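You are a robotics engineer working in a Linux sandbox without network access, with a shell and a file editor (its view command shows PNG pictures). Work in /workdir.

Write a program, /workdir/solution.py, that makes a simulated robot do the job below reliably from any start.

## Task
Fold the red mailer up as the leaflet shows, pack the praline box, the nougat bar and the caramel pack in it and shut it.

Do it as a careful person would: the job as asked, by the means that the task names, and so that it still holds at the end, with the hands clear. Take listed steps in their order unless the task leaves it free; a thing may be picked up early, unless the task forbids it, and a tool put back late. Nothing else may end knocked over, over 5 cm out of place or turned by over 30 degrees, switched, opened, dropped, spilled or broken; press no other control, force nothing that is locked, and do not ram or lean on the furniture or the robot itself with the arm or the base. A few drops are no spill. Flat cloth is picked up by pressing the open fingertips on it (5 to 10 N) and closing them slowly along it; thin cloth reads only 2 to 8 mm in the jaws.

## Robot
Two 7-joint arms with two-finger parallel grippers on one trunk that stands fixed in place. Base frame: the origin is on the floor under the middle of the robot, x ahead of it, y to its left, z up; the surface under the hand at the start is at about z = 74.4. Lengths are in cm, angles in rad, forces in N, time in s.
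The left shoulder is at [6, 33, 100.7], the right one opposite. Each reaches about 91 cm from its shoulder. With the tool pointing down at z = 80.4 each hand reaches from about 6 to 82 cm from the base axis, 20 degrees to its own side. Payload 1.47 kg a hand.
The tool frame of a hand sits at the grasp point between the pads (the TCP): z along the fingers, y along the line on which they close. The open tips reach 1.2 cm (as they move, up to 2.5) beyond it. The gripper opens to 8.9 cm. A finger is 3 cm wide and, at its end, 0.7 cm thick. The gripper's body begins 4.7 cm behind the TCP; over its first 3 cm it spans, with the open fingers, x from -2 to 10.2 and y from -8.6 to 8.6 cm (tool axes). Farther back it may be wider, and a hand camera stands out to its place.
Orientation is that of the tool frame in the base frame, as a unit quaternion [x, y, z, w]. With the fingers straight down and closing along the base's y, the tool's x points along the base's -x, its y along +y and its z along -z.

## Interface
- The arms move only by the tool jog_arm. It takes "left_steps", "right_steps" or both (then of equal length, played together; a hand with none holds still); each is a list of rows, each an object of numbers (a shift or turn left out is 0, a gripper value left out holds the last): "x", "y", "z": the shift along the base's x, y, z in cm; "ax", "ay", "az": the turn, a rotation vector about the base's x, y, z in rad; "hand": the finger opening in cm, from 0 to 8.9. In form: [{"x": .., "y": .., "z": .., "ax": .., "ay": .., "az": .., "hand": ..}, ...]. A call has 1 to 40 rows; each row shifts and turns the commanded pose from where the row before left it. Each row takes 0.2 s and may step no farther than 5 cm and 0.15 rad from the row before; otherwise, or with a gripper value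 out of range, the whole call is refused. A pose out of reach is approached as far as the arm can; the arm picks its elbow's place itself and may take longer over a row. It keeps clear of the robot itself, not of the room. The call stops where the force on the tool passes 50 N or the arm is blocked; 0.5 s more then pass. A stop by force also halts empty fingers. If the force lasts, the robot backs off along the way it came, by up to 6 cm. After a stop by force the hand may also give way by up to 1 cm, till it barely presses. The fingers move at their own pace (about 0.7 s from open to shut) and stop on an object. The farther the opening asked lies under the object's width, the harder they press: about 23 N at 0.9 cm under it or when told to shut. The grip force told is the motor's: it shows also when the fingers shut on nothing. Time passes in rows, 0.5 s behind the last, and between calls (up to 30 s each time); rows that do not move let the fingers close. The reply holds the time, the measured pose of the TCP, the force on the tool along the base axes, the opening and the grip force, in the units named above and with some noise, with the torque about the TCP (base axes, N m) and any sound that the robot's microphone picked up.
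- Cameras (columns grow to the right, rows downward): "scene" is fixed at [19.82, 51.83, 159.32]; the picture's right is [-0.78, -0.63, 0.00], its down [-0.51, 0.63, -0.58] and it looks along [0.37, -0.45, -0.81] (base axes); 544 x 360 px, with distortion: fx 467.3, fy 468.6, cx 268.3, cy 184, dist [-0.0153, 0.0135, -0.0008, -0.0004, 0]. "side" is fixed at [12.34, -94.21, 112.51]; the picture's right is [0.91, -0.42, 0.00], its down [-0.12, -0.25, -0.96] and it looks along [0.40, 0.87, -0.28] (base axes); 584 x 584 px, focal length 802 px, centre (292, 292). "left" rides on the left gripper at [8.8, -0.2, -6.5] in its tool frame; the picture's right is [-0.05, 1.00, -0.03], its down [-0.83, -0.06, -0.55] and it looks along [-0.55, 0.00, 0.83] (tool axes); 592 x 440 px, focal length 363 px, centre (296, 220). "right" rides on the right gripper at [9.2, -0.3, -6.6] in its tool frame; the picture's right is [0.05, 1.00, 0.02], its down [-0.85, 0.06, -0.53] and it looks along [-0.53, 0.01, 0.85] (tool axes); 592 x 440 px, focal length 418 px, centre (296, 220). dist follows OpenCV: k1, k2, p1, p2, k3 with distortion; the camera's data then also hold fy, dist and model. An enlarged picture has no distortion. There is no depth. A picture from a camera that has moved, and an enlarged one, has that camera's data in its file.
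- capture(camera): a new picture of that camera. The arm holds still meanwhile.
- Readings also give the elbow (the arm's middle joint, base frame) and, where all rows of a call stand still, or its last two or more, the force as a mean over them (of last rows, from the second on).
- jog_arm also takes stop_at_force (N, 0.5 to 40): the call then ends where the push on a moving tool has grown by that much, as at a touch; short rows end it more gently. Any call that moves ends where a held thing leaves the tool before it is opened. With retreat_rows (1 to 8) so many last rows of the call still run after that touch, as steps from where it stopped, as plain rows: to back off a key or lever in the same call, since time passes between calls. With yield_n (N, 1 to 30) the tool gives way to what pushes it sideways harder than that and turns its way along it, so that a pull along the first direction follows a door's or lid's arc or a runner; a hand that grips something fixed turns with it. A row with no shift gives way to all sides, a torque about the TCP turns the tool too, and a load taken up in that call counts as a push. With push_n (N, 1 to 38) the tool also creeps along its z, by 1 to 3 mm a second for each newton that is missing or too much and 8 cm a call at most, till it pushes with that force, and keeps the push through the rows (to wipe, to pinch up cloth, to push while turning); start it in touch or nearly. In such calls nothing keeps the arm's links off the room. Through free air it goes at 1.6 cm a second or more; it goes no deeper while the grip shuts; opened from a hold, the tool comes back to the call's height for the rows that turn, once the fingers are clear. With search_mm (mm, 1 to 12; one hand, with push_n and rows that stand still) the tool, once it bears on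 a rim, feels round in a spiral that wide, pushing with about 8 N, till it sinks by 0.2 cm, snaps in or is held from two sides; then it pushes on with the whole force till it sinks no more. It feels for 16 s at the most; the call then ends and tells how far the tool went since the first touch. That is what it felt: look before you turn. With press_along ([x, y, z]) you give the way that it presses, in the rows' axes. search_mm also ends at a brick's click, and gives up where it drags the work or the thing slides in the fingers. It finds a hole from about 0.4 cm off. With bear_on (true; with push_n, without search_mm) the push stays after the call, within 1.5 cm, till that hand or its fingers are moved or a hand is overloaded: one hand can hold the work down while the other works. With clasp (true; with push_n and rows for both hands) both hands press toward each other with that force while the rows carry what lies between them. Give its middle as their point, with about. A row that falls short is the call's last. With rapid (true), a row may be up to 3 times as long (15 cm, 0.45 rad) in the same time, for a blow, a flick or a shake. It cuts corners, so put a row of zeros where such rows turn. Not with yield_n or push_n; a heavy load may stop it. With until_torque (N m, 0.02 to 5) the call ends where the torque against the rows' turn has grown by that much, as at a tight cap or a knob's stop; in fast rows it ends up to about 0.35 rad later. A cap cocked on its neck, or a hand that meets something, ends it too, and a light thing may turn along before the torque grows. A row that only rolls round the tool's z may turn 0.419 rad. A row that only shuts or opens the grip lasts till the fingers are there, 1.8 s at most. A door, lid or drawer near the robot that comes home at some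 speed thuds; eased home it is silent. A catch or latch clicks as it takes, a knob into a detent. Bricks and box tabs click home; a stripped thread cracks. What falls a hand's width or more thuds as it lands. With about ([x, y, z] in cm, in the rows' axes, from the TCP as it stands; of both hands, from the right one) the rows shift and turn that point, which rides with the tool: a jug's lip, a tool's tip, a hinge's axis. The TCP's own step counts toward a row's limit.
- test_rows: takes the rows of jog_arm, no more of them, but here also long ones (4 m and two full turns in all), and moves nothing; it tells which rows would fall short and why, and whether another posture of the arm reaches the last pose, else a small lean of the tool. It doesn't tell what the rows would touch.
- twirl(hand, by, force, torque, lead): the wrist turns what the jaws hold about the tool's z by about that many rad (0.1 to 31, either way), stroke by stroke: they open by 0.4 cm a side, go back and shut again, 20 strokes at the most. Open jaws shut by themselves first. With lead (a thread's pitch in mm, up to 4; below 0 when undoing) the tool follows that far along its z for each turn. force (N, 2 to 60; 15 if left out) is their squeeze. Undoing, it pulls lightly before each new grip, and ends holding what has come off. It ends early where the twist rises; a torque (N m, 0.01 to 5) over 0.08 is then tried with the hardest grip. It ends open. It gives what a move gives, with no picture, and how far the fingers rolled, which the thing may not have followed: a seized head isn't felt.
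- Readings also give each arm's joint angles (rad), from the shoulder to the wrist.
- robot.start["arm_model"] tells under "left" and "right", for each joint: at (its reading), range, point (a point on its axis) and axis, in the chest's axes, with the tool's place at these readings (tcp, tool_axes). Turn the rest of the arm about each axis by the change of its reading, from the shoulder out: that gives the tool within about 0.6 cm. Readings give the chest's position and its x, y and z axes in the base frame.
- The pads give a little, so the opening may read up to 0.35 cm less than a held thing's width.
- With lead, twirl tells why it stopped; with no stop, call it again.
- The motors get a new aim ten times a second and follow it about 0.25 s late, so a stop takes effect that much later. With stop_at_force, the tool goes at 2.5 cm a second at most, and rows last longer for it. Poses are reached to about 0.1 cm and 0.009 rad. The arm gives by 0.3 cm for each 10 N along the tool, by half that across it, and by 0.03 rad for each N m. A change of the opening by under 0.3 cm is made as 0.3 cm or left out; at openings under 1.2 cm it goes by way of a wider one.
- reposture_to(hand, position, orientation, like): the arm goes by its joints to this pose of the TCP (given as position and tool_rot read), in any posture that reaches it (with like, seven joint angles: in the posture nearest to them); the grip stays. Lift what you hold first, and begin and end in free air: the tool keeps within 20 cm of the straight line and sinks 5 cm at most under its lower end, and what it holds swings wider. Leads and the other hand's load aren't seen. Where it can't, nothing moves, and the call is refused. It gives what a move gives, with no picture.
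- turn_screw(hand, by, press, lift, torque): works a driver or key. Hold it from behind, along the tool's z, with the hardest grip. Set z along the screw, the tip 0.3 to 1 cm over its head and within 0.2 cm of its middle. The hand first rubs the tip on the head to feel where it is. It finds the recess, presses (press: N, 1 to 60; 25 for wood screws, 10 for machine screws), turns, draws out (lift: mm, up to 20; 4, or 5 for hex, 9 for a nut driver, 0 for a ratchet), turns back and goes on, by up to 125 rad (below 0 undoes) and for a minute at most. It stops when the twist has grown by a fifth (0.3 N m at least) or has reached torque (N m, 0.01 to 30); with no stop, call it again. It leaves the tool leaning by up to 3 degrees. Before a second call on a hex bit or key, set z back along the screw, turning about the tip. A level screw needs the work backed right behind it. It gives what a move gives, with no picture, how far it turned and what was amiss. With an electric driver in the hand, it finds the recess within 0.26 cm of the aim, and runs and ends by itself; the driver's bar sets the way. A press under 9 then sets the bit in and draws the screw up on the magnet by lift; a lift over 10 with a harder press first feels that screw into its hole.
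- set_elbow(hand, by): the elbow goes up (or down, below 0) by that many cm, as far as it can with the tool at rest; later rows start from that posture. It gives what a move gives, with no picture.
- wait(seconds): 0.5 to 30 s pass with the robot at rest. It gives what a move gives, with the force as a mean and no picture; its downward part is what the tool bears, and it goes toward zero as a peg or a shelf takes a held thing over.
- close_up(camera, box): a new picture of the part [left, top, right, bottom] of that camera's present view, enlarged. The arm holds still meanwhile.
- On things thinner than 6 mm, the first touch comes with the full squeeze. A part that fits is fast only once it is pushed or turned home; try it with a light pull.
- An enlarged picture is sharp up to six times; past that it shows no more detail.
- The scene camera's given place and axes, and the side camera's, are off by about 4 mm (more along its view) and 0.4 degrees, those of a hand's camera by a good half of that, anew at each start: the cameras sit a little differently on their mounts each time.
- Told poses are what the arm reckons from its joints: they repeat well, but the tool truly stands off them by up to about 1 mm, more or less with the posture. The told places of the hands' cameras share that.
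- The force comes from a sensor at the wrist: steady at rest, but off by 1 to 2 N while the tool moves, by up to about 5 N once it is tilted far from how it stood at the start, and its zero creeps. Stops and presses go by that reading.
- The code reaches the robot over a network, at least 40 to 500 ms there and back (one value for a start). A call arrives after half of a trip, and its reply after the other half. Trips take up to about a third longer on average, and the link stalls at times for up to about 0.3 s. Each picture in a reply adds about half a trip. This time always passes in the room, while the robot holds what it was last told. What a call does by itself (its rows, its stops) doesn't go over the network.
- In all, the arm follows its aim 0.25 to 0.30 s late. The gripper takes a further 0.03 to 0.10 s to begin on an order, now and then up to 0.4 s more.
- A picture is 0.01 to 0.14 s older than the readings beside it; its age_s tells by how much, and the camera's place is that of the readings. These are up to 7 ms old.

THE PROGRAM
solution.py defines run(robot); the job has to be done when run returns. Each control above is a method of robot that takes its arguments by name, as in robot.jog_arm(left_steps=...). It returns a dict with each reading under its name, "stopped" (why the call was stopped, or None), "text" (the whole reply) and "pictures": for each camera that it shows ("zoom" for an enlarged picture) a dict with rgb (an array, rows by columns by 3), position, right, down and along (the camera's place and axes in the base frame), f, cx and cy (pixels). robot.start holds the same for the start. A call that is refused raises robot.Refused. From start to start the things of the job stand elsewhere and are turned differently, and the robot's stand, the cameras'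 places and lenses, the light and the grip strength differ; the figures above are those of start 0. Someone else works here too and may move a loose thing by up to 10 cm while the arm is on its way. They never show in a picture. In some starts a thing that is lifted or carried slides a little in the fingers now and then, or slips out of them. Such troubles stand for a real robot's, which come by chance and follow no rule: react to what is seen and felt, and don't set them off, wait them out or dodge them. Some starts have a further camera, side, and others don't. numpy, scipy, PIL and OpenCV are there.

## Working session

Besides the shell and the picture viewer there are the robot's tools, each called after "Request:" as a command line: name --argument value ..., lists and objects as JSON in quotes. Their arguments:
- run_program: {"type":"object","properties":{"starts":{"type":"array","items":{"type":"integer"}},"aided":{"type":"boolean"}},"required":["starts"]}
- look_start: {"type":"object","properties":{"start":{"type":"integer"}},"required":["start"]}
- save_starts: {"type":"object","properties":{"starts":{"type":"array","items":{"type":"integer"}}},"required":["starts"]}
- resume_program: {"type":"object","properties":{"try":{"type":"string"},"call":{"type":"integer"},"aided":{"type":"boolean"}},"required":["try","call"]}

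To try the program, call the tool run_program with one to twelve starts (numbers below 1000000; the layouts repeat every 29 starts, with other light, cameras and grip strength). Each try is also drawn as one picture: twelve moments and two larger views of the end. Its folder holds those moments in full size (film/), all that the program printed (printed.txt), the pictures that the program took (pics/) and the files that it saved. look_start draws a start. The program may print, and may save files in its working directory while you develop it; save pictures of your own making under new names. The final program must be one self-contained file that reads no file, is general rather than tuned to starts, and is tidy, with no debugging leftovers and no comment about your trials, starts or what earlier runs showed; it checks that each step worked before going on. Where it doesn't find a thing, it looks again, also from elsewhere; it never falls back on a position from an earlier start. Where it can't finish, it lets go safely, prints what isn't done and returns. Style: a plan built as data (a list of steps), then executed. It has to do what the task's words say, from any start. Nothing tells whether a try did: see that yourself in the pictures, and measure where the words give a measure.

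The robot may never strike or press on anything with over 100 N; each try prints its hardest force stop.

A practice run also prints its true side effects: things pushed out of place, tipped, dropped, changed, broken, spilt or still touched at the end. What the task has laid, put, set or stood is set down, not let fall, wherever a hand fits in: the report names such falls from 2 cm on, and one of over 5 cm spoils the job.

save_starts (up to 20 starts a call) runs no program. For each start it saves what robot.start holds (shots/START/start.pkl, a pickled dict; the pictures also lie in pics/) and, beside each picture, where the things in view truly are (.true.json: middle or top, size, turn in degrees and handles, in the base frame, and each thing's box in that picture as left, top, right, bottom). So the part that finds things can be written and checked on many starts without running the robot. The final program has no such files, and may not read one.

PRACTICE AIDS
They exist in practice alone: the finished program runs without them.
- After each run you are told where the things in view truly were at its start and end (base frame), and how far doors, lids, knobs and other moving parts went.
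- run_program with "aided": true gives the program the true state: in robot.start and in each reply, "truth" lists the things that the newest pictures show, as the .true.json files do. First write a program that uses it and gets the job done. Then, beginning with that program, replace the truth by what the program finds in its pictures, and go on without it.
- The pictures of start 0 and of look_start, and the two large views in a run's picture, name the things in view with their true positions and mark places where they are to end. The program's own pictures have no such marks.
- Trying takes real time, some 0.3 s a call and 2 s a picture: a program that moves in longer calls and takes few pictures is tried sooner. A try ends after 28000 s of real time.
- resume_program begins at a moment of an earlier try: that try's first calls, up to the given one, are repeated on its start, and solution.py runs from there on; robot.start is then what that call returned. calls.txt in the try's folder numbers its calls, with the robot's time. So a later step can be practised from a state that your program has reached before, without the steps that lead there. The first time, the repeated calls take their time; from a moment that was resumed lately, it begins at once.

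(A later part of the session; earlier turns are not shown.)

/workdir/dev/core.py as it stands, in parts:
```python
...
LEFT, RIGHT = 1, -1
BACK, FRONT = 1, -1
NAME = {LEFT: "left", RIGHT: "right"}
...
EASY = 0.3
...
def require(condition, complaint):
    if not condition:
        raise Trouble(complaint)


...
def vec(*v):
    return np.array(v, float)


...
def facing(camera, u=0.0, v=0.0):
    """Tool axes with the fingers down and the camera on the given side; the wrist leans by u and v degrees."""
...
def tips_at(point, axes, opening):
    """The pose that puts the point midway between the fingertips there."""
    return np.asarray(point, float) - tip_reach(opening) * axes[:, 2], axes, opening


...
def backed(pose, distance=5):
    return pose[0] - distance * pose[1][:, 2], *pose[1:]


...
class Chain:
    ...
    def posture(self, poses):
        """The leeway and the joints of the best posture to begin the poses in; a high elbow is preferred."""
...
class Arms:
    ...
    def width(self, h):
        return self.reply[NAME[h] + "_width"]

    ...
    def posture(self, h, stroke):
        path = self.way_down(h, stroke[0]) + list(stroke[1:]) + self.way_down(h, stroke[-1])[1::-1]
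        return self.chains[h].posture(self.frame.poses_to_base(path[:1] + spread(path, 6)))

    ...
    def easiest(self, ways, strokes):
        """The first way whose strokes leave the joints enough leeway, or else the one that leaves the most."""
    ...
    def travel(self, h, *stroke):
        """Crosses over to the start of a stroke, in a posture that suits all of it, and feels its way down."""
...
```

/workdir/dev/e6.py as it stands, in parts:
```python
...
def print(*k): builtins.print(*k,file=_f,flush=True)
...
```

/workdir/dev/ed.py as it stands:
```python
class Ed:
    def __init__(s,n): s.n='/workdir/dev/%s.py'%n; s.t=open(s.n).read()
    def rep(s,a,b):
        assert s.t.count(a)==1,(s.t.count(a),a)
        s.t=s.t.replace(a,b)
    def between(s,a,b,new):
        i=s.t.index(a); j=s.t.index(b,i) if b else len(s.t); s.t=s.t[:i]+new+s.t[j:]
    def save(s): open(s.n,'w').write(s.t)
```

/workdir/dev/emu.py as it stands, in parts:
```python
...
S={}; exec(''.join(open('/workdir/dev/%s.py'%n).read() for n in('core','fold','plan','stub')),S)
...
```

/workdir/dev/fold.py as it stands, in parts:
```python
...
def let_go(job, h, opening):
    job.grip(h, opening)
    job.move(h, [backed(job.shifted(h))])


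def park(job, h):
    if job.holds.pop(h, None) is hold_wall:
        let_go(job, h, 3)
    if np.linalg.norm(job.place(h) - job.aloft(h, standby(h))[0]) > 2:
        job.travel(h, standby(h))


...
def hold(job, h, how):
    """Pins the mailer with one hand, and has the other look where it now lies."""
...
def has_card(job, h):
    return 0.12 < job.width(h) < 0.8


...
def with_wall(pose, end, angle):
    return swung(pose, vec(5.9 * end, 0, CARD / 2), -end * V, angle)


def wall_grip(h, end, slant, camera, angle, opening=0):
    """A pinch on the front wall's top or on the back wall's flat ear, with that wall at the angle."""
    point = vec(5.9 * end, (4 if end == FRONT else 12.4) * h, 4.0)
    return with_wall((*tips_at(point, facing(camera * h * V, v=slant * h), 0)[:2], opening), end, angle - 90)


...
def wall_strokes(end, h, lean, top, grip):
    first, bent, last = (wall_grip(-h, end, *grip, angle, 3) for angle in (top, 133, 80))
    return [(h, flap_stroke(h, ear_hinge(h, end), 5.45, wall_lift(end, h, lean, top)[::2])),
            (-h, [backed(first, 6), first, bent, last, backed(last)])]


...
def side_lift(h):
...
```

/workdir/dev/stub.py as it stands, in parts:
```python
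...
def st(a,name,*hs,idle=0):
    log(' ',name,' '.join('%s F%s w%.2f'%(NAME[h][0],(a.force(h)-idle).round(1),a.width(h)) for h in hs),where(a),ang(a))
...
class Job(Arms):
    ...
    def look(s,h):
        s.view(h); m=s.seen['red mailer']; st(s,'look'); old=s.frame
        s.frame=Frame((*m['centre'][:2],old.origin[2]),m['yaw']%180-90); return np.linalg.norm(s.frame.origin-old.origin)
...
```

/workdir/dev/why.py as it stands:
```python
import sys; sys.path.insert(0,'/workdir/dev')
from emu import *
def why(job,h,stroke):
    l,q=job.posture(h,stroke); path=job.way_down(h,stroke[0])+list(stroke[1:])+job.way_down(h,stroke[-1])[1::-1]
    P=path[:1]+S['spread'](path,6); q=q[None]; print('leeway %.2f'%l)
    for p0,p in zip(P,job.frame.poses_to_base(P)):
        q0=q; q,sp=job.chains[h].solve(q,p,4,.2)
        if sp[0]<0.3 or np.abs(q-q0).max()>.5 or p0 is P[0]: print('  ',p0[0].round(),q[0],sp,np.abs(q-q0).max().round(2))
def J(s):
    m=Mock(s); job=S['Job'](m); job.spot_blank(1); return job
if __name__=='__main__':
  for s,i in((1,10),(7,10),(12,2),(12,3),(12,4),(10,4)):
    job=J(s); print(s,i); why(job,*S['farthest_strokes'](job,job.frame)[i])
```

```bash
cd /workdir/dev && python3 - <<'E'
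from ed import Ed
c=Ed('core')
c.rep("def easiest(self, ways, strokes):","def easiest(self, ways, strokes, enough=EASY):")
c.rep("if most < EASY and (leeway","if most < enough and (leeway")
c.save()
f=Ed('fold')
f.t=f.t.replace("u=-18","u=-14").replace("vec(2.0, 9.1 * h","vec(1.6, 9.1 * h").replace("(2.0, 19.5 * h","(1.6, 19.5 * h")
f.rep("h * U, 0.4 * angle)","h * U, 0.35 * angle)")
f.rep("6.73, side_lift(h)[0]))]","6.73, sum(side_lift(h), [])[::3]))]")
f.rep("job.frame)) > 0.1:","job.frame)) > 0.08:")
f.rep("partial(farthest_strokes, job))","partial(farthest_strokes, job), 0.2)")
f.save()
E
./emu; ./mk
```

```text
0 (42.8, 3.3, 3) t=876 rep=58 {rfw (1,15,60,(0,1))} {rbw (1,25,60,(39,1))} 
      [pack praline box R j1]
1 (34.1, 10.9, -30) t=926 rep=63 {biwr 0.21 <Frame object at 0x7f4a4036f350>} ->[34. 10.] -22 {rfw 0.23 (1,15,60,(25,-1))} {rbw (-1,25,60,(39,1))} 
      [raise front wall R fast]
2 (40.9, 18.4, 0) t=900 rep=61 {rfw (-1,35,80,(10,1))} {rbw (1,15,60,(39,1))} 
3 (49.6, 13, 12) t=903 rep=61 {rfw (-1,25,70,(0,1))} {rbw (1,35,70,(39,1))} 
4 (56.7, 24.1, -47) t=930 rep=63 ->[53. 20.] -12 {biwr right 0.14} {rfw (1,25,60,(25,-1))} {rbw (1,15,60,(39,1))} 
5 (44.7, 23.1, -15) t=880 rep=58 {rfw (1,25,60,(25,-1))} {rbw (1,15,60,(39,1))} 
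6 (44.1, 17.1, 0) t=878 rep=58 {rfw (1,25,60,(10,1))} {rbw (1,25,60,(39,1))} 
7 (48.7, 26.7, 8) t=914 rep=61 {rfw (-1,35,70,(25,1))} {rbw (1,35,80,(39,1))} {ppb 0.28 (12,-1,None,0)} 
8 (51.7, 10.4, -3) t=881 rep=58 {rfw (1,25,60,(25,-1))} {rbw (1,15,60,(39,1))} 
9 (43.8, 24.8, 19) t=908 rep=61 {rfw (-1,35,70,(0,1))} {rbw 0.22 (1,35,70,(39,1))} 
10 (37.6, 21.8, 3) t=902 rep=61 {rfw 0.13 (-1,45,90,(25,-1))} {rfw left 0.13} {rbw (1,15,60,(39,1))} {rliwi left 0.12} 
      [raise front wall R fast] [raise front wall L j4]
11 (47.9, 18.8, -3) t=877 rep=58 {rfw (1,25,60,(25,1))} {rbw (1,15,60,(39,1))} 
12 (34.3, 18.2, 3) t=953 rep=66 {biwr 0.18 <Frame object at 0x7f25b62cc830>} ->[36. 11.] 0 {rfw 0.15 (-1,25,70,(0,1))} {rfw right 0.15} {rbw (1,25,60,(39,1))} 
      [fold left front ear  L j4]
13 (52, 21.2, -2) t=902 rep=61 {rfw (-1,25,60,(25,1))} {rbw (1,15,60,(39,1))} 
14 (36.1, 13.7, -22) t=885 rep=58 {rfw (1,15,60,(25,-1))} {rbw (-1,15,60,(39,1))} 
```

```bash
cd /workdir && cat > /tmp/b.py <<'E'
import sys; sys.path.insert(0,'/workdir/dev')
from why import *
globals().update({k:S[k] for k in 'wall_grip backed wall_strokes'.split()})
G=[(0,1),(10,1),(25,1),(0,-1),(10,-1),(25,-1)]
for s in (1,2,9,10,12,14,0,7):
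    job=J(s); print(s,LAY[s])
    for h in(1,-1):
        for top in(60,80,90):
            out=[]
            for g in G:
                first,bent,last=(wall_grip(h,-1,*g,a,3) for a in(top,133,max(top,85)))
                out.append(job.posture(h,[backed(first,6),first,bent,last,backed(last)])[0])
            print('  take',h,top,np.array(out))
        print('  lift',h,np.array([job.posture(*wall_strokes(-1,h,l,t,(0,1))[0])[0] for l,t in((15,60),(25,60),(25,70),(35,70),(35,80),(45,80),(45,90))]))
E
python3 /tmp/b.py
```

```text
1 (34.1, 10.9, -30)
  take 1 60 [-0.85 -0.68 -0.01 -0.82 -0.59 -0.14]
  take 1 80 [0.3 0.3 0.3 0.3 0.3 0.3]
  take 1 90 [0.3 0.3 0.3 0.3 0.3 0.3]
  lift 1 [0.3  0.3  0.3  0.18 0.18 0.03 0.03]
  take -1 60 [0.01 0.04 0.08 0.3  0.3  0.3 ]
  take -1 80 [0.09 0.23 0.23 0.3  0.3  0.3 ]
  take -1 90 [0.11 0.3  0.27 0.3  0.3  0.3 ]
  lift -1 [0.3  0.19 0.19 0.22 0.22 0.22 0.22]
2 (40.9, 18.4, 0)
  take 1 60 [-0.16 -0.67 -0.5  -0.25 -0.66 -0.61]
  take 1 80 [0.3 0.3 0.3 0.3 0.3 0.3]
  take 1 90 [0.3 0.3 0.3 0.3 0.3 0.3]
  lift 1 [ 0.22  0.07  0.07 -0.04 -0.04 -0.27 -0.33]
  take -1 60 [0.27 0.3  0.3  0.29 0.3  0.3 ]
  take -1 80 [0.29 0.3  0.3  0.29 0.3  0.3 ]
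  take -1 90 [0.29 0.3  0.3  0.29 0.3  0.3 ]
  lift -1 [0.3  0.3  0.3  0.3  0.3  0.19 0.19]
9 (43.8, 24.8, 19)
  take 1 60 [-0.11 -0.33 -0.55  0.   -0.48 -0.61]
  take 1 80 [0.3 0.3 0.3 0.3 0.3 0.3]
  take 1 90 [0.3 0.3 0.3 0.3 0.3 0.3]
  lift 1 [ 0.07 -0.01 -0.01 -0.13 -0.13 -0.38 -0.38]
  take -1 60 [-1.02 -0.19 -0.89 -1.31 -0.18 -0.91]
  take -1 80 [-0.27 -0.18 -0.91 -0.27 -0.18 -0.92]
  take -1 90 [-0.25 -0.18 -0.06 -0.25 -0.18 -0.06]
  lift -1 [ 0.    0.3  -0.04  0.3  -0.46  0.3  -0.33]
10 (37.6, 21.8, 3)
  take 1 60 [-0.63 -0.69 -0.61 -0.6  -0.7  -0.6 ]
  take 1 80 [0.13 0.03 0.16 0.13 0.03 0.16]
  take 1 90 [0.3 0.3 0.3 0.3 0.3 0.3]
  lift 1 [-0.11 -0.5  -0.5  -0.83 -0.83 -0.86 -0.86]
  take -1 60 [0.2  0.28 0.28 0.22 0.3  0.3 ]
  take -1 80 [0.22 0.3  0.3  0.22 0.3  0.3 ]
  take -1 90 [0.22 0.3  0.3  0.22 0.3  0.3 ]
  lift -1 [0.3 0.3 0.3 0.3 0.3 0.3 0.3]
12 (34.3, 18.2, 3)
  take 1 60 [-0.6  -0.7  -0.67 -0.7  -0.69 -0.67]
  take 1 80 [ 0.03 -0.09 -0.14  0.03 -0.13 -0.16]
  take 1 90 [0.3  0.3  0.26 0.3  0.3  0.24]
  lift 1 [-0.71 -0.71 -0.71 -0.84 -0.84 -0.9  -0.9 ]
  take -1 60 [0.3  0.29 0.17 0.3  0.3  0.3 ]
  take -1 80 [0.3  0.29 0.3  0.3  0.3  0.3 ]
  take -1 90 [0.3 0.3 0.3 0.3 0.3 0.3]
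  lift -1 [ 0.3   0.3   0.3   0.23  0.23 -0.05 -0.05]
14 (36.1, 13.7, -22)
  take 1 60 [-0.62 -0.62 -0.12 -0.83 -0.53 -0.18]
  take 1 80 [0.3 0.3 0.3 0.3 0.3 0.3]
  take 1 90 [0.3 0.3 0.3 0.3 0.3 0.3]
  lift 1 [ 0.3   0.26  0.26  0.07  0.07 -0.07 -0.07]
  take -1 60 [0.12 0.16 0.22 0.3  0.3  0.3 ]
  take -1 80 [0.24 0.3  0.3  0.3  0.3  0.3 ]
  take -1 90 [0.3 0.3 0.3 0.3 0.3 0.3]
  lift -1 [0.3  0.29 0.29 0.11 0.11 0.09 0.09]
0 (42.8, 3.3, 3)
  take 1 60 [ 0.21 -0.05 -0.16  0.3   0.17 -0.02]
  take 1 80 [0.3 0.3 0.3 0.3 0.3 0.3]
  take 1 90 [0.3 0.3 0.3 0.3 0.3 0.3]
  lift 1 [ 0.3  -0.05 -0.05 -0.26 -0.26 -0.4  -0.4 ]
  take -1 60 [0.3  0.07 0.3  0.3  0.26 0.24]
  take -1 80 [0.3 0.3 0.3 0.3 0.3 0.3]
  take -1 90 [0.3 0.3 0.3 0.3 0.3 0.3]
  lift -1 [ 0.3   0.21  0.21 -0.02 -0.02 -0.27 -0.27]
7 (48.7, 26.7, 8)
  take 1 60 [-0.16 -0.19  0.25 -0.03 -0.21 -0.26]
  take 1 80 [0.3 0.3 0.3 0.3 0.3 0.3]
  take 1 90 [0.3 0.3 0.3 0.3 0.3 0.3]
  lift 1 [0.3  0.3  0.3  0.3  0.3  0.02 0.02]
  take -1 60 [-0.83 -0.81 -0.08 -1.83 -1.13 -0.08]
  take -1 80 [-0.31 -0.23 -0.09 -0.31 -0.23 -0.09]
  take -1 90 [-0.33 -0.23 -0.1  -0.33 -0.23 -0.1 ]
  lift -1 [ 0.13  0.3  -0.02  0.3  -0.47  0.26 -0.12]
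```

```bash
cd /workdir/dev && python3 - <<'E'
from ed import Ed
f=Ed('fold')
f.between("def wall_grip(","def wall_lift",'''def wall_grip(h, end, angle, opening=0):
    """A pinch on the front wall's top or on the back wall's flat ear, with that wall at the angle."""
    v, slant = (4, 10) if end == FRONT else (12.4, 39)
    upright = facing(h * V, v=slant * h)
    point, axes, _ = with_wall(tips_at((5.9 * end, v * h, 4), upright, 0), end, angle - 90)
    if end == FRONT and angle < 90:
        return point + (axes - upright)[:, 2], upright, opening
    return point, axes, opening


def wall_ways(end):
    """The ways to raise a wall: which hand lifts it, leaning how far, and up to which angle."""
    ways = itertools.product((end, -end), (70, 60, 80), (25, 35, 15))
    return [(h, lean, top) for h, top, lean in ways if top - lean <= 45]


''')
f.rep("def wall_strokes(end, h, lean, top, grip):\n    first, bent, last = (wall_grip(-h, end, *grip, angle, 3) for angle in (top, 133, 80))","def wall_strokes(end, h, lean, top):\n    first, bent, last = (wall_grip(-h, end, angle, 3.6) for angle in (top, 133, 84))")
f.rep("h, lean, top, grip = way","h, lean, top = way")
f.rep("wall_grip(-h, end, *grip, t) for t in np.linspace(top","wall_grip(-h, end, t) for t in np.linspace(top")
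f.rep("wall_grip(-h, end, *grip, t) for t in np.linspace(133, 80, 10)])","wall_grip(-h, end, t) for t in np.linspace(133, 84, 10)])")
f.rep('''    require(has_card(job, -h), "the wall is not between the fingers")
    let_go(job, h, 5)
    park(job, h)
''','''    require(job.width(-h) > 0.12, "the wall is not between the fingers")
    let_go(job, h, 5)
    st(job, 'one', -h, h)
    park(job, h)
''')
f.rep("        hold(job, RIGHT, hold_base)\n        if job.leeway","        hold(job, LEFT, hold_base)\n        if job.leeway")
f.rep('''    park(job, RIGHT)
    for h in NAME:
        job.travel(h, *slid''','''    for h in NAME:
        job.travel(h, *slid''')
f.rep('''    park(job, LEFT)
    job.look(LEFT)


def place_blank''','''    for h in NAME:
        park(job, h)
    job.look(LEFT)


def place_blank''')
f.save()
E
./emu; ./mk
```

```text
0 (42.8, 3.3, 3) t=880 rep=59 {rfw (-1,15,60)} {rbw (1,25,70)} 
      [pack praline box R j1]
1 (34.1, 10.9, -30) t=922 rep=62 {biwr 0.21 <Frame object at 0x7f6717e722d0>} ->[34. 10.] -22 {rfw (-1,15,60)} {rbw (-1,25,70)} 
2 (40.9, 18.4, 0) t=883 rep=59 {rfw (-1,25,70)} {rbw (1,35,70)} 
3 (49.6, 13, 12) t=885 rep=59 {rfw (-1,25,70)} {rbw (1,35,70)} 
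4 (56.7, 24.1, -47) t=934 rep=64 ->[53. 20.] -12 {biwr right 0.14} {rfw (-1,25,70)} {rbw (1,15,60)} 
5 (44.7, 23.1, -15) t=884 rep=59 {rfw (-1,25,70)} {rbw (1,25,70)} 
6 (44.1, 17.1, 0) t=882 rep=59 {rfw (-1,25,70)} {rbw (1,35,70)} 
7 (48.7, 26.7, 8) t=897 rep=59 {rfw (-1,35,70)} {rbw (1,35,80)} {ppb 0.28 (12,-1,None,0)} 
8 (51.7, 10.4, -3) t=886 rep=59 {rfw (-1,25,70)} {rbw (1,25,70)} 
9 (43.8, 24.8, 19) t=890 rep=59 {rfw (-1,35,70)} {rbw 0.22 (1,35,70)} 
10 (37.6, 21.8, 3) t=884 rep=59 {rfw (-1,25,70)} {rbw (1,35,70)} {rliwi left 0.12} 
11 (47.9, 18.8, -3) t=882 rep=59 {rfw (-1,25,70)} {rbw (1,25,70)} 
12 (34.3, 18.2, 3) t=934 rep=64 {biwr 0.18 <Frame object at 0x7f07cd8e6330>} ->[36. 11.] 0 {rfw (-1,15,60)} {rbw (1,25,60)} 
      [fold left front ear  L j4]
13 (52, 21.2, -2) t=885 rep=59 {rfw (-1,25,70)} {rbw (1,25,70)} 
14 (36.1, 13.7, -22) t=881 rep=57 {rfw (-1,15,60)} {rbw (-1,25,70)} 
```

Request:
run_program --starts '[0,1,4,7,10,12]' --aided true

```text
start 0: the program ran to its end; ended at 815 s after 340 calls; force stops 0; side effects: sweets box right inner is still touched; picture: runs/056_start0/film.png
truly, at the start (base frame, cm): red mailer middle [42.8, 3.3, 74.5], turned -87.0 degrees; praline box middle [51.5, -40.5, 75.2], turned -27.0 degrees; red mailer inside top [43.2, 3.3, 74.7], turned -87.0 degrees; nougat bar middle [48.7, -27.8, 75.1], turned -26.0 degrees; caramel pack middle [35.9, -27.1, 75.2], turned 119.0 degrees; red mailer front wall middle [33.5, 2.8, 74.5], turned to 0.0 degrees (shut 90.0, open 0.0); red mailer left front ear middle [32.9, 14.4, 74.5], turned to -0.0 degrees (shut 90.0, open 0.0); red mailer left outer wall middle [42.1, 16.1, 74.5], turned to -0.0 degrees (shut 90.0, open 0.0); red mailer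 back wall middle [52.1, 3.8, 74.5], turned to -0.0 degrees (shut 90.0, open 0.0); red mailer right front ear middle [34.2, -8.8, 74.5], turned to -0.0 degrees (shut 90.0, open 0.0); red mailer right outer wall middle [43.5, -9.5, 74.5], turned to -0.0 degrees (shut 90.0, open 0.0); red mailer left wall top middle [41.9, 19.9, 74.5], turned to 0.0 degrees (shut 90.0, open 0.0); red mailer left back ear middle [51.4, 15.4, 74.5], turned to 0.0 degrees (shut 90.0, open 0.0); red mailer right wall top middle [43.7, -13.3, 74.5], turned to 0.0 degrees (shut 90.0, open 0.0); red mailer right back ear middle [52.6, -7.8, 74.5], turned to 0.0 degrees (shut 90.0, open 0.0); red mailer left inner wall middle [41.7, 23.6, 74.5], turned to 0.0 degrees (shut 90.0, open 0.0)
truly, at the end (base frame, cm): red mailer middle [42.9, 2.5, 74.5], turned -87.0 degrees; praline box middle [43.1, 2.3, 75.5], turned 3.0 degrees; red mailer inside top [43.3, 2.5, 74.7], turned -87.0 degrees; nougat bar middle [41.9, 2.5, 77.1], turned -87.0 degrees; caramel pack middle [42.0, 2.4, 78.6], turned 93.0 degrees; red mailer right inner wall middle [43.4, -8.4, 81.3], turned to 78.8 degrees (shut 90.0, open 0.0); red mailer right front ear middle [39.4, -6.8, 78.3], turned to 88.3 degrees (shut 90.0, open 0.0); red mailer right wall top middle [43.6, -11.6, 79.9], turned to 36.8 degrees (shut 90.0, open 0.0); red mailer right outer wall middle [43.5, -9.2, 77.1], turned to 46.9 degrees (shut 90.0, open 0.0); red mailer right back ear middle [47.6, -6.6, 78.4], turned to 84.6 degrees (shut 90.0, open 0.0); red mailer front wall middle [36.4, 2.1, 77.9], turned to 79.3 degrees (shut 90.0, open 0.0); red mailer right lid wing middle [52.9, -7.8, 86.7], turned to -1.4 degrees (shut 90.0, open 0.0);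 red mailer back wall middle [49.7, 2.8, 77.9], turned to 74.4 degrees (shut 90.0, open 0.0); red mailer lid middle [52.3, 2.9, 86.7], turned to -1.0 degrees (shut 90.0, open 0.0); red mailer left front ear middle [38.6, 11.1, 78.3], turned to 93.9 degrees (shut 90.0, open 0.0); red mailer left back ear middle [46.7, 11.5, 78.4], turned to 92.3 degrees (shut 90.0, open 0.0)
truly, parts that move: red mailer front wall turns from 90 (shut) to 0 (open) degrees: 0 at the start, 0 to 133.2 on the way, 79.3 at the end; red mailer left front ear turns from 90 (shut) to 0 (open) degrees: -0 at the start, -1.4 to 157.3 on the way, 93.9 at the end; red mailer left outer wall turns from 90 (shut) to 0 (open) degrees: -0 at the start, -0 to 90.4 on the way, 40.5 at the end; red mailer back wall turns from 90 (shut) to 0 (open) degrees: -0 at the start, -0 to 131.9 on the way, 74.4 at the end; red mailer right front ear turns from 90 (shut) to 0 (open) degrees: -0 at the start, -0 to 155.4 on the way, 88.3 at the end; red mailer right outer wall turns from 90 (shut) to 0 (open) degrees: -0 at the start, -3 to 90.3 on the way, 46.9 at the end; red mailer left wall top turns from 90 (shut) to 0 (open) degrees: 0 at the start, 0 to 69.9 on the way, 39.1 at the end; red mailer left back ear turns from 90 (shut) to 0 (open) degrees: 0 at the start, 0 to 154.8 on the way, 92.3 at the end
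fold the left wing in something is in the hand's way
STOP fold the left wing in Trouble("something is in the hand's way")

start 1: the program ran to its end; ended at 1093 s after 496 calls; force stops 0; side effects: none; picture: runs/056_start1/film.png
truly, at the start (base frame, cm): red mailer middle [34.1, 10.9, 74.7], turned -120.0 degrees; praline box middle [35.2, -31.4, 75.3], turned 97.0 degrees; red mailer inside top [34.4, 10.7, 74.8], turned -120.0 degrees; nougat bar middle [24.6, -20.0, 75.4], turned 69.0 degrees; caramel pack middle [48.3, -24.3, 75.3], turned 127.0 degrees; red mailer back wall middle [42.2, 6.2, 74.7], turned to -0.0 degrees (shut 90.0, open 0.0); red mailer left back ear middle [47.9, 16.3, 74.7], turned to 0.0 degrees (shut 90.0, open 0.0); red mailer lid middle [50.1, 1.5, 74.7], turned to -0.0 degrees (shut 90.0, open 0.0); red mailer left lid wing middle [55.5, 10.8, 74.7], turned to 0.0 degrees (shut 90.0, open 0.0); red mailer left outer wall middle [40.6, 21.9, 74.7], turned to -0.0 degrees (shut 90.0, open 0.0); red mailer right lid wing middle [44.6, -7.8, 74.7], turned to 0.0 degrees (shut 90.0, open 0.0); red mailer left wall top middle [42.5, 25.2, 74.7], turned to 0.0 degrees (shut 90.0, open 0.0); red mailer right back ear middle [36.1, -3.8, 74.7], turned to 0.0 degrees (shut 90.0, open 0.0); red mailer left inner wall middle [44.4, 28.4, 74.7], turned to 0.0 degrees (shut 90.0, open 0.0); red mailer tuck flap middle [57.7, -3.0, 74.7], turned to -0.0 degrees (shut 90.0, open 0.0); red mailer front wall middle [26.1, 15.6, 74.7], turned to 0.0 degrees (shut 90.0, open 0.0)
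truly, at the end (base frame, cm): red mailer middle [35.3, 9.9, 74.7], turned -109.0 degrees; praline box middle [35.3, 9.8, 75.6], turned 160.0 degrees; red mailer inside top [35.7, 9.7, 74.8], turned -109.0 degrees; nougat bar middle [34.1, 10.3, 77.3], turned 70.0 degrees; caramel pack middle [33.9, 10.1, 79.0], turned 71.0 degrees; red mailer left lid wing middle [37.5, 17.3, 82.7], turned to 100.5 degrees (shut 90.0, open 0.0); red mailer right lid wing middle [32.3, 2.7, 82.7], turned to 100.6 degrees (shut 90.0, open 0.0); red mailer left wall top middle [38.3, 18.4, 81.6], turned to 85.6 degrees (shut 90.0, open 0.0); red mailer right wall top middle [32.3, 1.4, 81.6], turned to 84.2 degrees (shut 90.0, open 0.0); red mailer tuck flap middle [28.9, 12.1, 88.4], turned to 25.6 degrees (shut 90.0, open 0.0); red mailer left outer wall middle [38.4, 18.7, 78.2], turned to 89.6 degrees (shut 90.0, open 0.0); red mailer lid middle [36.3, 9.5, 84.8], turned to 54.9 degrees (shut 90.0, open 0.0); red mailer right front ear middle [29.3, 2.4, 78.0], turned to 89.5 degrees (shut 90.0, open 0.0); red mailer right outer wall middle [32.2, 1.0, 78.2], turned to 89.6 degrees (shut 90.0, open 0.0); red mailer left inner wall middle [38.2, 18.0, 78.2], turned to 93.7 degrees (shut 90.0, open 0.0); red mailer left front ear middle [35.3, 19.4, 78.0], turned to 90.0 degrees (shut 90.0, open 0.0)
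truly, parts that move: red mailer back wall turns from 90 (shut) to 0 (open) degrees: -0 at the start, -0 to 132.1 on the way, 91.1 at the end; red mailer left back ear turns from 90 (shut) to 0 (open) degrees: 0 at the start, -3.3 to 152.6 on the way, 89.5 at the end; red mailer lid turns from 90 (shut) to 0 (open) degrees: -0 at the start, -4.2 to 87.9 on the way, 54.9 at the end; red mailer left lid wing turns from 90 (shut) to 0 (open) degrees: 0 at the start, 0 to 168.4 on the way, 100.5 at the end; red mailer left outer wall turns from 90 (shut) to 0 (open) degrees: -0 at the start, -5.4 to 90.4 on the way, 89.6 at the end; red mailer right lid wing turns from 90 (shut) to 0 (open) degrees: 0 at the start, -1.6 to 168.7 on the way, 100.6 at the end; red mailer left wall top turns from 90 (shut) to 0 (open) degrees: 0 at the start, -2.2 to 87.7 on the way, 85.6 at the end; red mailer right back ear turns from 90 (shut) to 0 (open) degrees: 0 at the start, 0 to 154.5 on the way, 89.5 at the end
done [0.  0.  0.2] 0/0 L=55 LLW=100 RLW=101 RWT=84 TF=26

start 4: the program ran to its end; ended at 573 s after 239 calls; force stops 1, the hardest at 50 N; side effects: sweets box is still touched; sweets box left inner is still touched; picture: runs/056_start4/film.png
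truly, at the start (base frame, cm): red mailer middle [56.7, 24.1, 74.5], turned -137.0 degrees; praline box middle [46.6, -4.7, 75.2], turned 89.0 degrees; red mailer inside top [57.0, 23.8, 74.7], turned -137.0 degrees; nougat bar middle [72.8, -9.4, 75.1], turned -125.0 degrees; caramel pack middle [54.9, -19.4, 75.1], turned 171.0 degrees; red mailer right inner wall middle [41.9, 10.1, 74.5], turned to 0.0 degrees (shut 90.0, open 0.0); red mailer right front ear middle [41.9, 22.8, 74.5], turned to -0.0 degrees (shut 90.0, open 0.0); red mailer right lid wing middle [61.6, 3.2, 74.5], turned to 0.0 degrees (shut 90.0, open 0.0); red mailer right outer wall middle [47.4, 15.3, 74.5], turned to -0.0 degrees (shut 90.0, open 0.0); red mailer right back ear middle [54.5, 9.4, 74.5], turned to 0.0 degrees (shut 90.0, open 0.0); red mailer right wall top middle [44.6, 12.7, 74.5], turned to 0.0 degrees (shut 90.0, open 0.0); red mailer front wall middle [50.3, 30.9, 74.5], turned to 0.0 degrees (shut 90.0, open 0.0); red mailer back wall middle [63.1, 17.3, 74.5], turned to -0.0 degrees (shut 90.0, open 0.0); red mailer lid middle [69.4, 10.6, 74.5], turned to -0.0 degrees (shut 90.0, open 0.0); red mailer left front ear middle [58.8, 38.8, 74.5], turned to -0.0 degrees (shut 90.0, open 0.0); red mailer tuck flap middle [75.5, 4.2, 74.5], turned to -0.0 degrees (shut 90.0, open 0.0)
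truly, at the end (base frame, cm): red mailer middle [53.4, 20.7, 74.5], turned -106.0 degrees; praline box middle [46.8, -7.9, 75.2], turned 76.0 degrees; red mailer inside top [53.8, 20.6, 74.7], turned -106.0 degrees; nougat bar middle [72.8, -9.4, 75.1], turned -125.0 degrees; caramel pack middle [54.9, -19.4, 75.1], turned 171.0 degrees; red mailer left inner wall middle [57.4, 35.1, 83.8], turned to 17.0 degrees (shut 90.0, open 0.0); red mailer left wall top middle [57.1, 34.0, 80.3], turned to 4.1 degrees (shut 90.0, open 0.0); red mailer right front ear middle [46.4, 13.4, 78.6], turned to 92.7 degrees (shut 90.0, open 0.0); red mailer right back ear middle [55.9, 9.9, 78.7], turned to 74.0 degrees (shut 90.0, open 0.0); red mailer front wall middle [46.4, 22.6, 77.7], turned to 66.5 degrees (shut 90.0, open 0.0); red mailer back wall middle [60.7, 18.7, 77.5], turned to 60.6 degrees (shut 90.0, open 0.0); red mailer left outer wall middle [56.5, 31.8, 77.3], turned to 51.9 degrees (shut 90.0, open 0.0); red mailer right outer wall middle [50.0, 8.4, 74.5], turned to 0.2 degrees (shut 90.0, open 0.0); red mailer left back ear middle [60.9, 28.0, 78.7], turned to 88.8 degrees (shut 90.0, open 0.0); red mailer left front ear middle [51.1, 30.5, 78.6], turned to 93.5 degrees (shut 90.0, open 0.0); red mailer left lid wing middle [67.9, 27.9, 85.6], turned to 1.3 degrees (shut 90.0, open 0.0)
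truly, parts that move: red mailer right inner wall turns from 90 (shut) to 0 (open) degrees: 0 at the start, 0 to 1.1 on the way, 1 at the end; red mailer right front ear turns from 90 (shut) to 0 (open) degrees: -0 at the start, -0 to 155.6 on the way, 92.7 at the end; red mailer right lid wing turns from 90 (shut) to 0 (open) degrees: 0 at the start, 0 to 1 on the way, 1 at the end; red mailer right outer wall turns from 90 (shut) to 0 (open) degrees: -0 at the start, -5.5 to 3.1 on the way, 0.2 at the end; red mailer right back ear turns from 90 (shut) to 0 (open) degrees: 0 at the start, -4 to 153.4 on the way, 74 at the end; red mailer right wall top turns from 90 (shut) to 0 (open) degrees: 0 at the start, 0 to 1.2 on the way, 1.1 at the end; red mailer front wall turns from 90 (shut) to 0 (open) degrees: 0 at the start, 0 to 132.6 on the way, 66.5 at the end; red mailer back wall turns from 90 (shut) to 0 (open) degrees: -0 at the start, -0.1 to 132.3 on the way, 60.6 at the end
raise the left side wall stopped in row 1 (right hand): the force on the tool passed its limit 
STOP raise the left side wall Trouble('stopped in row 1 (right hand): the force on the tool passed its limit at 50 N (the readings are from after the stop); the commanded pose is now the measured one')

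start 7: the program ran to its end; ended at 782 s after 347 calls; force stops 0; side effects: sweets box right inner is still touched; picture: runs/056_start7/film.png
truly, at the start (base frame, cm): red mailer middle [48.7, 26.7, 73.2], turned -82.0 degrees; praline box middle [47.1, -16.4, 74.0], turned -89.0 degrees; red mailer inside top [49.1, 26.7, 73.4], turned -82.0 degrees; nougat bar middle [62.8, 4.1, 73.9], turned 7.0 degrees; caramel pack middle [73.6, -7.8, 73.9], turned 136.0 degrees; red mailer front wall middle [39.5, 25.4, 73.2], turned to 0.0 degrees (shut 90.0, open 0.0); red mailer back wall middle [58.0, 28.0, 73.2], turned to -0.0 degrees (shut 90.0, open 0.0); red mailer left outer wall middle [47.0, 39.4, 73.2], turned to -0.0 degrees (shut 90.0, open 0.0); red mailer right outer wall middle [50.5, 14.0, 73.2], turned to -0.0 degrees (shut 90.0, open 0.0); red mailer left front ear middle [38.0, 36.9, 73.2], turned to -0.0 degrees (shut 90.0, open 0.0); red mailer right front ear middle [41.2, 13.9, 73.2], turned to -0.0 degrees (shut 90.0, open 0.0); red mailer left back ear middle [56.3, 39.5, 73.2], turned to 0.0 degrees (shut 90.0, open 0.0); red mailer right back ear middle [59.5, 16.4, 73.2], turned to 0.0 degrees (shut 90.0, open 0.0); red mailer left wall top middle [46.4, 43.1, 73.2], turned to 0.0 degrees (shut 90.0, open 0.0); red mailer right wall top middle [51.0, 10.2, 73.2], turned to 0.0 degrees (shut 90.0, open 0.0); red mailer left inner wall middle [45.9, 46.8, 73.2], turned to 0.0 degrees (shut 90.0, open 0.0)
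truly, at the end (base frame, cm): red mailer middle [48.9, 26.2, 73.2], turned -81.0 degrees; praline box middle [49.4, 26.1, 74.3], turned -171.0 degrees; red mailer inside top [49.3, 26.2, 73.4], turned -81.0 degrees; nougat bar middle [47.9, 25.9, 76.0], turned 99.0 degrees; caramel pack middle [47.8, 25.9, 77.6], turned -81.0 degrees; red mailer right inner wall middle [50.5, 15.7, 80.1], turned to 80.8 degrees (shut 90.0, open 0.0); red mailer right front ear middle [46.4, 16.6, 77.0], turned to 87.7 degrees (shut 90.0, open 0.0); red mailer right wall top middle [51.0, 12.5, 78.9], turned to 33.9 degrees (shut 90.0, open 0.0); red mailer right outer wall middle [50.7, 14.7, 75.9], turned to 49.7 degrees (shut 90.0, open 0.0); red mailer right back ear middle [54.5, 17.8, 77.2], turned to 86.6 degrees (shut 90.0, open 0.0); red mailer front wall middle [42.4, 25.2, 76.6], turned to 79.0 degrees (shut 90.0, open 0.0); red mailer right lid wing middle [59.9, 17.0, 85.4], turned to -1.4 degrees (shut 90.0, open 0.0); red mailer back wall middle [55.7, 27.2, 76.6], turned to 74.4 degrees (shut 90.0, open 0.0); red mailer lid middle [58.2, 27.6, 85.4], turned to -1.2 degrees (shut 90.0, open 0.0); red mailer left front ear middle [43.7, 34.3, 77.0], turned to 93.8 degrees (shut 90.0, open 0.0); red mailer left back ear middle [51.7, 35.6, 77.2], turned to 92.5 degrees (shut 90.0, open 0.0)
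truly, parts that move: red mailer front wall turns from 90 (shut) to 0 (open) degrees: 0 at the start, 0 to 132.8 on the way, 79 at the end; red mailer back wall turns from 90 (shut) to 0 (open) degrees: -0 at the start, -0.1 to 132.1 on the way, 74.4 at the end; red mailer left outer wall turns from 90 (shut) to 0 (open) degrees: -0 at the start, -0 to 90.5 on the way, 40.5 at the end; red mailer right outer wall turns from 90 (shut) to 0 (open) degrees: -0 at the start, -5.2 to 90.4 on the way, 49.7 at the end; red mailer left front ear turns from 90 (shut) to 0 (open) degrees: -0 at the start, -1.9 to 156.9 on the way, 93.8 at the end; red mailer right front ear turns from 90 (shut) to 0 (open) degrees: -0 at the start, -0 to 156.4 on the way, 87.7 at the end; red mailer left back ear turns from 90 (shut) to 0 (open) degrees: 0 at the start, 0 to 155.1 on the way, 92.5 at the end; red mailer right back ear turns from 90 (shut) to 0 (open) degrees: 0 at the start, -3.5 to 155.2 on the way, 86.6 at the end
fold the left wing in something is in the hand's way
STOP fold the left wing in Trouble("something is in the hand's way")

start 10: the program ran to its end; ended at 472 s after 204 calls; force stops 0; side effects: sweets box right front ear is still touched; sweets box right back ear is still touched; sweets box left side is still touched; sweets box left inner is still touched; sweets box right dust is still touched; picture: runs/056_start10/film.png
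truly, at the start (base frame, cm): red mailer middle [37.6, 21.8, 73.4], turned -87.0 degrees; praline box middle [36.0, -10.8, 74.1], turned -85.0 degrees; red mailer inside top [38.0, 21.8, 73.5], turned -87.0 degrees; nougat bar middle [60.9, 0.9, 74.0], turned 125.0 degrees; caramel pack middle [45.7, -7.6, 74.1], turned 80.0 degrees; red mailer left back ear middle [46.3, 33.8, 73.4], turned to 0.0 degrees (shut 90.0, open 0.0); red mailer left lid wing middle [55.6, 33.4, 73.4], turned to 0.0 degrees (shut 90.0, open 0.0); red mailer left outer wall middle [37.0, 34.6, 73.4], turned to -0.0 degrees (shut 90.0, open 0.0); red mailer back wall middle [47.0, 22.2, 73.4], turned to -0.0 degrees (shut 90.0, open 0.0); red mailer left wall top middle [36.8, 38.3, 73.4], turned to 0.0 degrees (shut 90.0, open 0.0); red mailer lid middle [56.1, 22.7, 73.4], turned to -0.0 degrees (shut 90.0, open 0.0); red mailer left inner wall middle [36.6, 42.1, 73.4], turned to 0.0 degrees (shut 90.0, open 0.0); red mailer tuck flap middle [64.9, 23.1, 73.4], turned to -0.0 degrees (shut 90.0, open 0.0); red mailer left front ear middle [27.8, 33.0, 73.4], turned to -0.0 degrees (shut 90.0, open 0.0); red mailer right inner wall middle [38.6, 1.5, 73.4], turned to 0.0 degrees (shut 90.0, open 0.0); red mailer right wall top middle [38.4, 5.2, 73.4], turned to 0.0 degrees (shut 90.0, open 0.0)
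truly, at the end (base frame, cm): red mailer middle [37.8, 22.3, 73.5], turned -87.0 degrees; praline box middle [36.0, -10.8, 74.1], turned -85.0 degrees; red mailer inside top [38.2, 22.3, 73.7], turned -87.0 degrees; nougat bar middle [60.9, 0.9, 74.0], turned 125.0 degrees; caramel pack middle [45.7, -7.6, 74.1], turned 80.0 degrees; red mailer left inner wall middle [37.3, 30.8, 77.5], turned to 121.0 degrees (shut 90.0, open 0.0); red mailer left outer wall middle [37.3, 31.5, 77.2], turned to 90.4 degrees (shut 90.0, open 0.0); red mailer left back ear middle [40.7, 31.4, 77.1], turned to 90.0 degrees (shut 90.0, open 0.0); red mailer left wall top middle [37.3, 31.1, 80.8], turned to 57.2 degrees (shut 90.0, open 0.0); red mailer left front ear middle [34.1, 31.0, 76.9], turned to 90.0 degrees (shut 90.0, open 0.0); red mailer right back ear middle [41.7, 13.2, 76.8], turned to 85.4 degrees (shut 90.0, open 0.0); red mailer right front ear middle [35.1, 13.3, 76.6], turned to 94.6 degrees (shut 90.0, open 0.0); red mailer right lid wing middle [45.1, 11.7, 86.0], turned to -1.7 degrees (shut 90.0, open 0.0); red mailer right outer wall middle [38.5, 9.5, 73.4], turned to 0.9 degrees (shut 90.0, open 0.0); red mailer left lid wing middle [43.8, 33.2, 86.3], turned to 1.2 degrees (shut 90.0, open 0.0); red mailer back wall middle [43.8, 22.5, 77.0], turned to 88.0 degrees (shut 90.0, open 0.0)
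truly, parts that move: red mailer left back ear turns from 90 (shut) to 0 (open) degrees: 0 at the start, 0 to 155 on the way, 90 at the end; red mailer left lid wing turns from 90 (shut) to 0 (open) degrees: 0 at the start, 0 to 1.4 on the way, 1.2 at the end; red mailer left outer wall turns from 90 (shut) to 0 (open) degrees: -0 at the start, -0 to 90.5 on the way, 90.4 at the end; red mailer back wall turns from 90 (shut) to 0 (open) degrees: -0 at the start, -0.1 to 132.4 on the way, 88 at the end; red mailer left wall top turns from 90 (shut) to 0 (open) degrees: 0 at the start, -2 to 57.2 on the way, 57.2 at the end; red mailer lid turns from 90 (shut) to 0 (open) degrees: -0 at the start, -2.4 to 0.1 on the way, -2.4 at the end; red mailer left inner wall turns from 90 (shut) to 0 (open) degrees: 0 at the start, 0 to 127.7 on the way, 121 at the end; red mailer tuck flap turns from 90 (shut) to 0 (open) degrees: -0 at the start, -0 to -0 on the way, -0 at the end
roll the left inner wall in stopped in row 3 (left hand): the arm was blocked (arm near the robot'
STOP roll the left inner wall in Trouble("stopped in row 3 (left hand): the arm was blocked (arm near the robot's body); the commanded pose is now the measured one")

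start 12: the program ran to its end; ended at 696 s after 266 calls; force stops 1, the hardest at 50 N; side effects: sweets box is still touched; sweets box right inner is still touched; picture: runs/056_start12/film.png
truly, at the start (base frame, cm): red mailer middle [34.3, 18.2, 74.8], turned -87.0 degrees; praline box middle [51.4, -15.2, 75.5], turned 44.0 degrees; red mailer inside top [34.7, 18.2, 75.0], turned -87.0 degrees; nougat bar middle [37.4, -12.7, 75.4], turned 76.0 degrees; caramel pack middle [50.8, -0.5, 75.4], turned -3.0 degrees; red mailer left back ear middle [42.9, 30.2, 74.8], turned to 0.0 degrees (shut 90.0, open 0.0); red mailer left lid wing middle [52.3, 29.9, 74.8], turned to 0.0 degrees (shut 90.0, open 0.0); red mailer back wall middle [43.6, 18.6, 74.8], turned to -0.0 degrees (shut 90.0, open 0.0); red mailer lid middle [52.8, 19.1, 74.8], turned to -0.0 degrees (shut 90.0, open 0.0); red mailer left outer wall middle [33.7, 31.0, 74.8], turned to -0.0 degrees (shut 90.0, open 0.0); red mailer left wall top middle [33.5, 34.7, 74.8], turned to 0.0 degrees (shut 90.0, open 0.0); red mailer left inner wall middle [33.3, 38.5, 74.8], turned to 0.0 degrees (shut 90.0, open 0.0); red mailer tuck flap middle [61.6, 19.5, 74.8], turned to -0.0 degrees (shut 90.0, open 0.0); red mailer left front ear middle [24.5, 29.3, 74.8], turned to -0.0 degrees (shut 90.0, open 0.0); red mailer right back ear middle [44.1, 7.0, 74.8], turned to 0.0 degrees (shut 90.0, open 0.0); red mailer right lid wing middle [53.4, 8.3, 74.8], turned to 0.0 degrees (shut 90.0, open 0.0)
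truly, at the end (base frame, cm): red mailer middle [35.1, 12.9, 74.8], turned -89.0 degrees; praline box middle [51.4, -15.2, 75.5], turned 44.0 degrees; red mailer inside top [35.5, 12.9, 75.0], turned -89.0 degrees; nougat bar middle [37.2, -17.5, 75.4], turned 80.0 degrees; caramel pack middle [50.9, -4.2, 75.4], turned -21.0 degrees; red mailer right inner wall middle [35.4, -2.1, 84.0], turned to 21.9 degrees (shut 90.0, open 0.0); red mailer right wall top middle [35.3, -0.9, 80.5], turned to 0.1 degrees (shut 90.0, open 0.0); red mailer back wall middle [41.1, 13.1, 78.3], turned to 87.8 degrees (shut 90.0, open 0.0); red mailer front wall middle [29.2, 12.8, 78.2], turned to 91.0 degrees (shut 90.0, open 0.0); red mailer right lid wing middle [41.9, 2.3, 87.5], turned to -1.4 degrees (shut 90.0, open 0.0); red mailer left inner wall middle [34.9, 21.6, 78.3], turned to 90.6 degrees (shut 90.0, open 0.0); red mailer left outer wall middle [34.9, 22.3, 78.3], turned to 89.6 degrees (shut 90.0, open 0.0); red mailer left back ear middle [38.3, 22.0, 78.2], turned to 89.5 degrees (shut 90.0, open 0.0); red mailer left front ear middle [31.7, 21.9, 78.1], turned to 89.5 degrees (shut 90.0, open 0.0); red mailer left wall top middle [34.9, 22.0, 81.7], turned to 88.8 degrees (shut 90.0, open 0.0); red mailer right outer wall middle [35.3, 1.5, 77.5], turned to 51.6 degrees (shut 90.0, open 0.0)
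truly, parts that move: red mailer left back ear turns from 90 (shut) to 0 (open) degrees: 0 at the start, 0 to 155.7 on the way, 89.5 at the end; red mailer left lid wing turns from 90 (shut) to 0 (open) degrees: 0 at the start, 0 to 1.4 on the way, 1.2 at the end; red mailer back wall turns from 90 (shut) to 0 (open) degrees: -0 at the start, -0.1 to 132 on the way, 87.8 at the end; red mailer lid turns from 90 (shut) to 0 (open) degrees: -0 at the start, -2 to 0.2 on the way, -1.5 at the end; red mailer left outer wall turns from 90 (shut) to 0 (open) degrees: -0 at the start, -0 to 90.4 on the way, 89.6 at the end; red mailer left wall top turns from 90 (shut) to 0 (open) degrees: 0 at the start, -2.9 to 89.9 on the way, 88.8 at the end; red mailer left inner wall turns from 90 (shut) to 0 (open) degrees: 0 at the start, 0 to 129.4 on the way, 90.6 at the end; red mailer tuck flap turns from 90 (shut) to 0 (open) degrees: -0 at the start, -0 to -0 on the way, -0 at the end
raise the right side wall stopped in row 1 (left hand): the force on the tool passed its limit a
STOP raise the right side wall Trouble('stopped in row 1 (left hand): the force on the tool passed its limit at 50 N (the readings are from after the stop); the commanded pose is now the measured one')
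```

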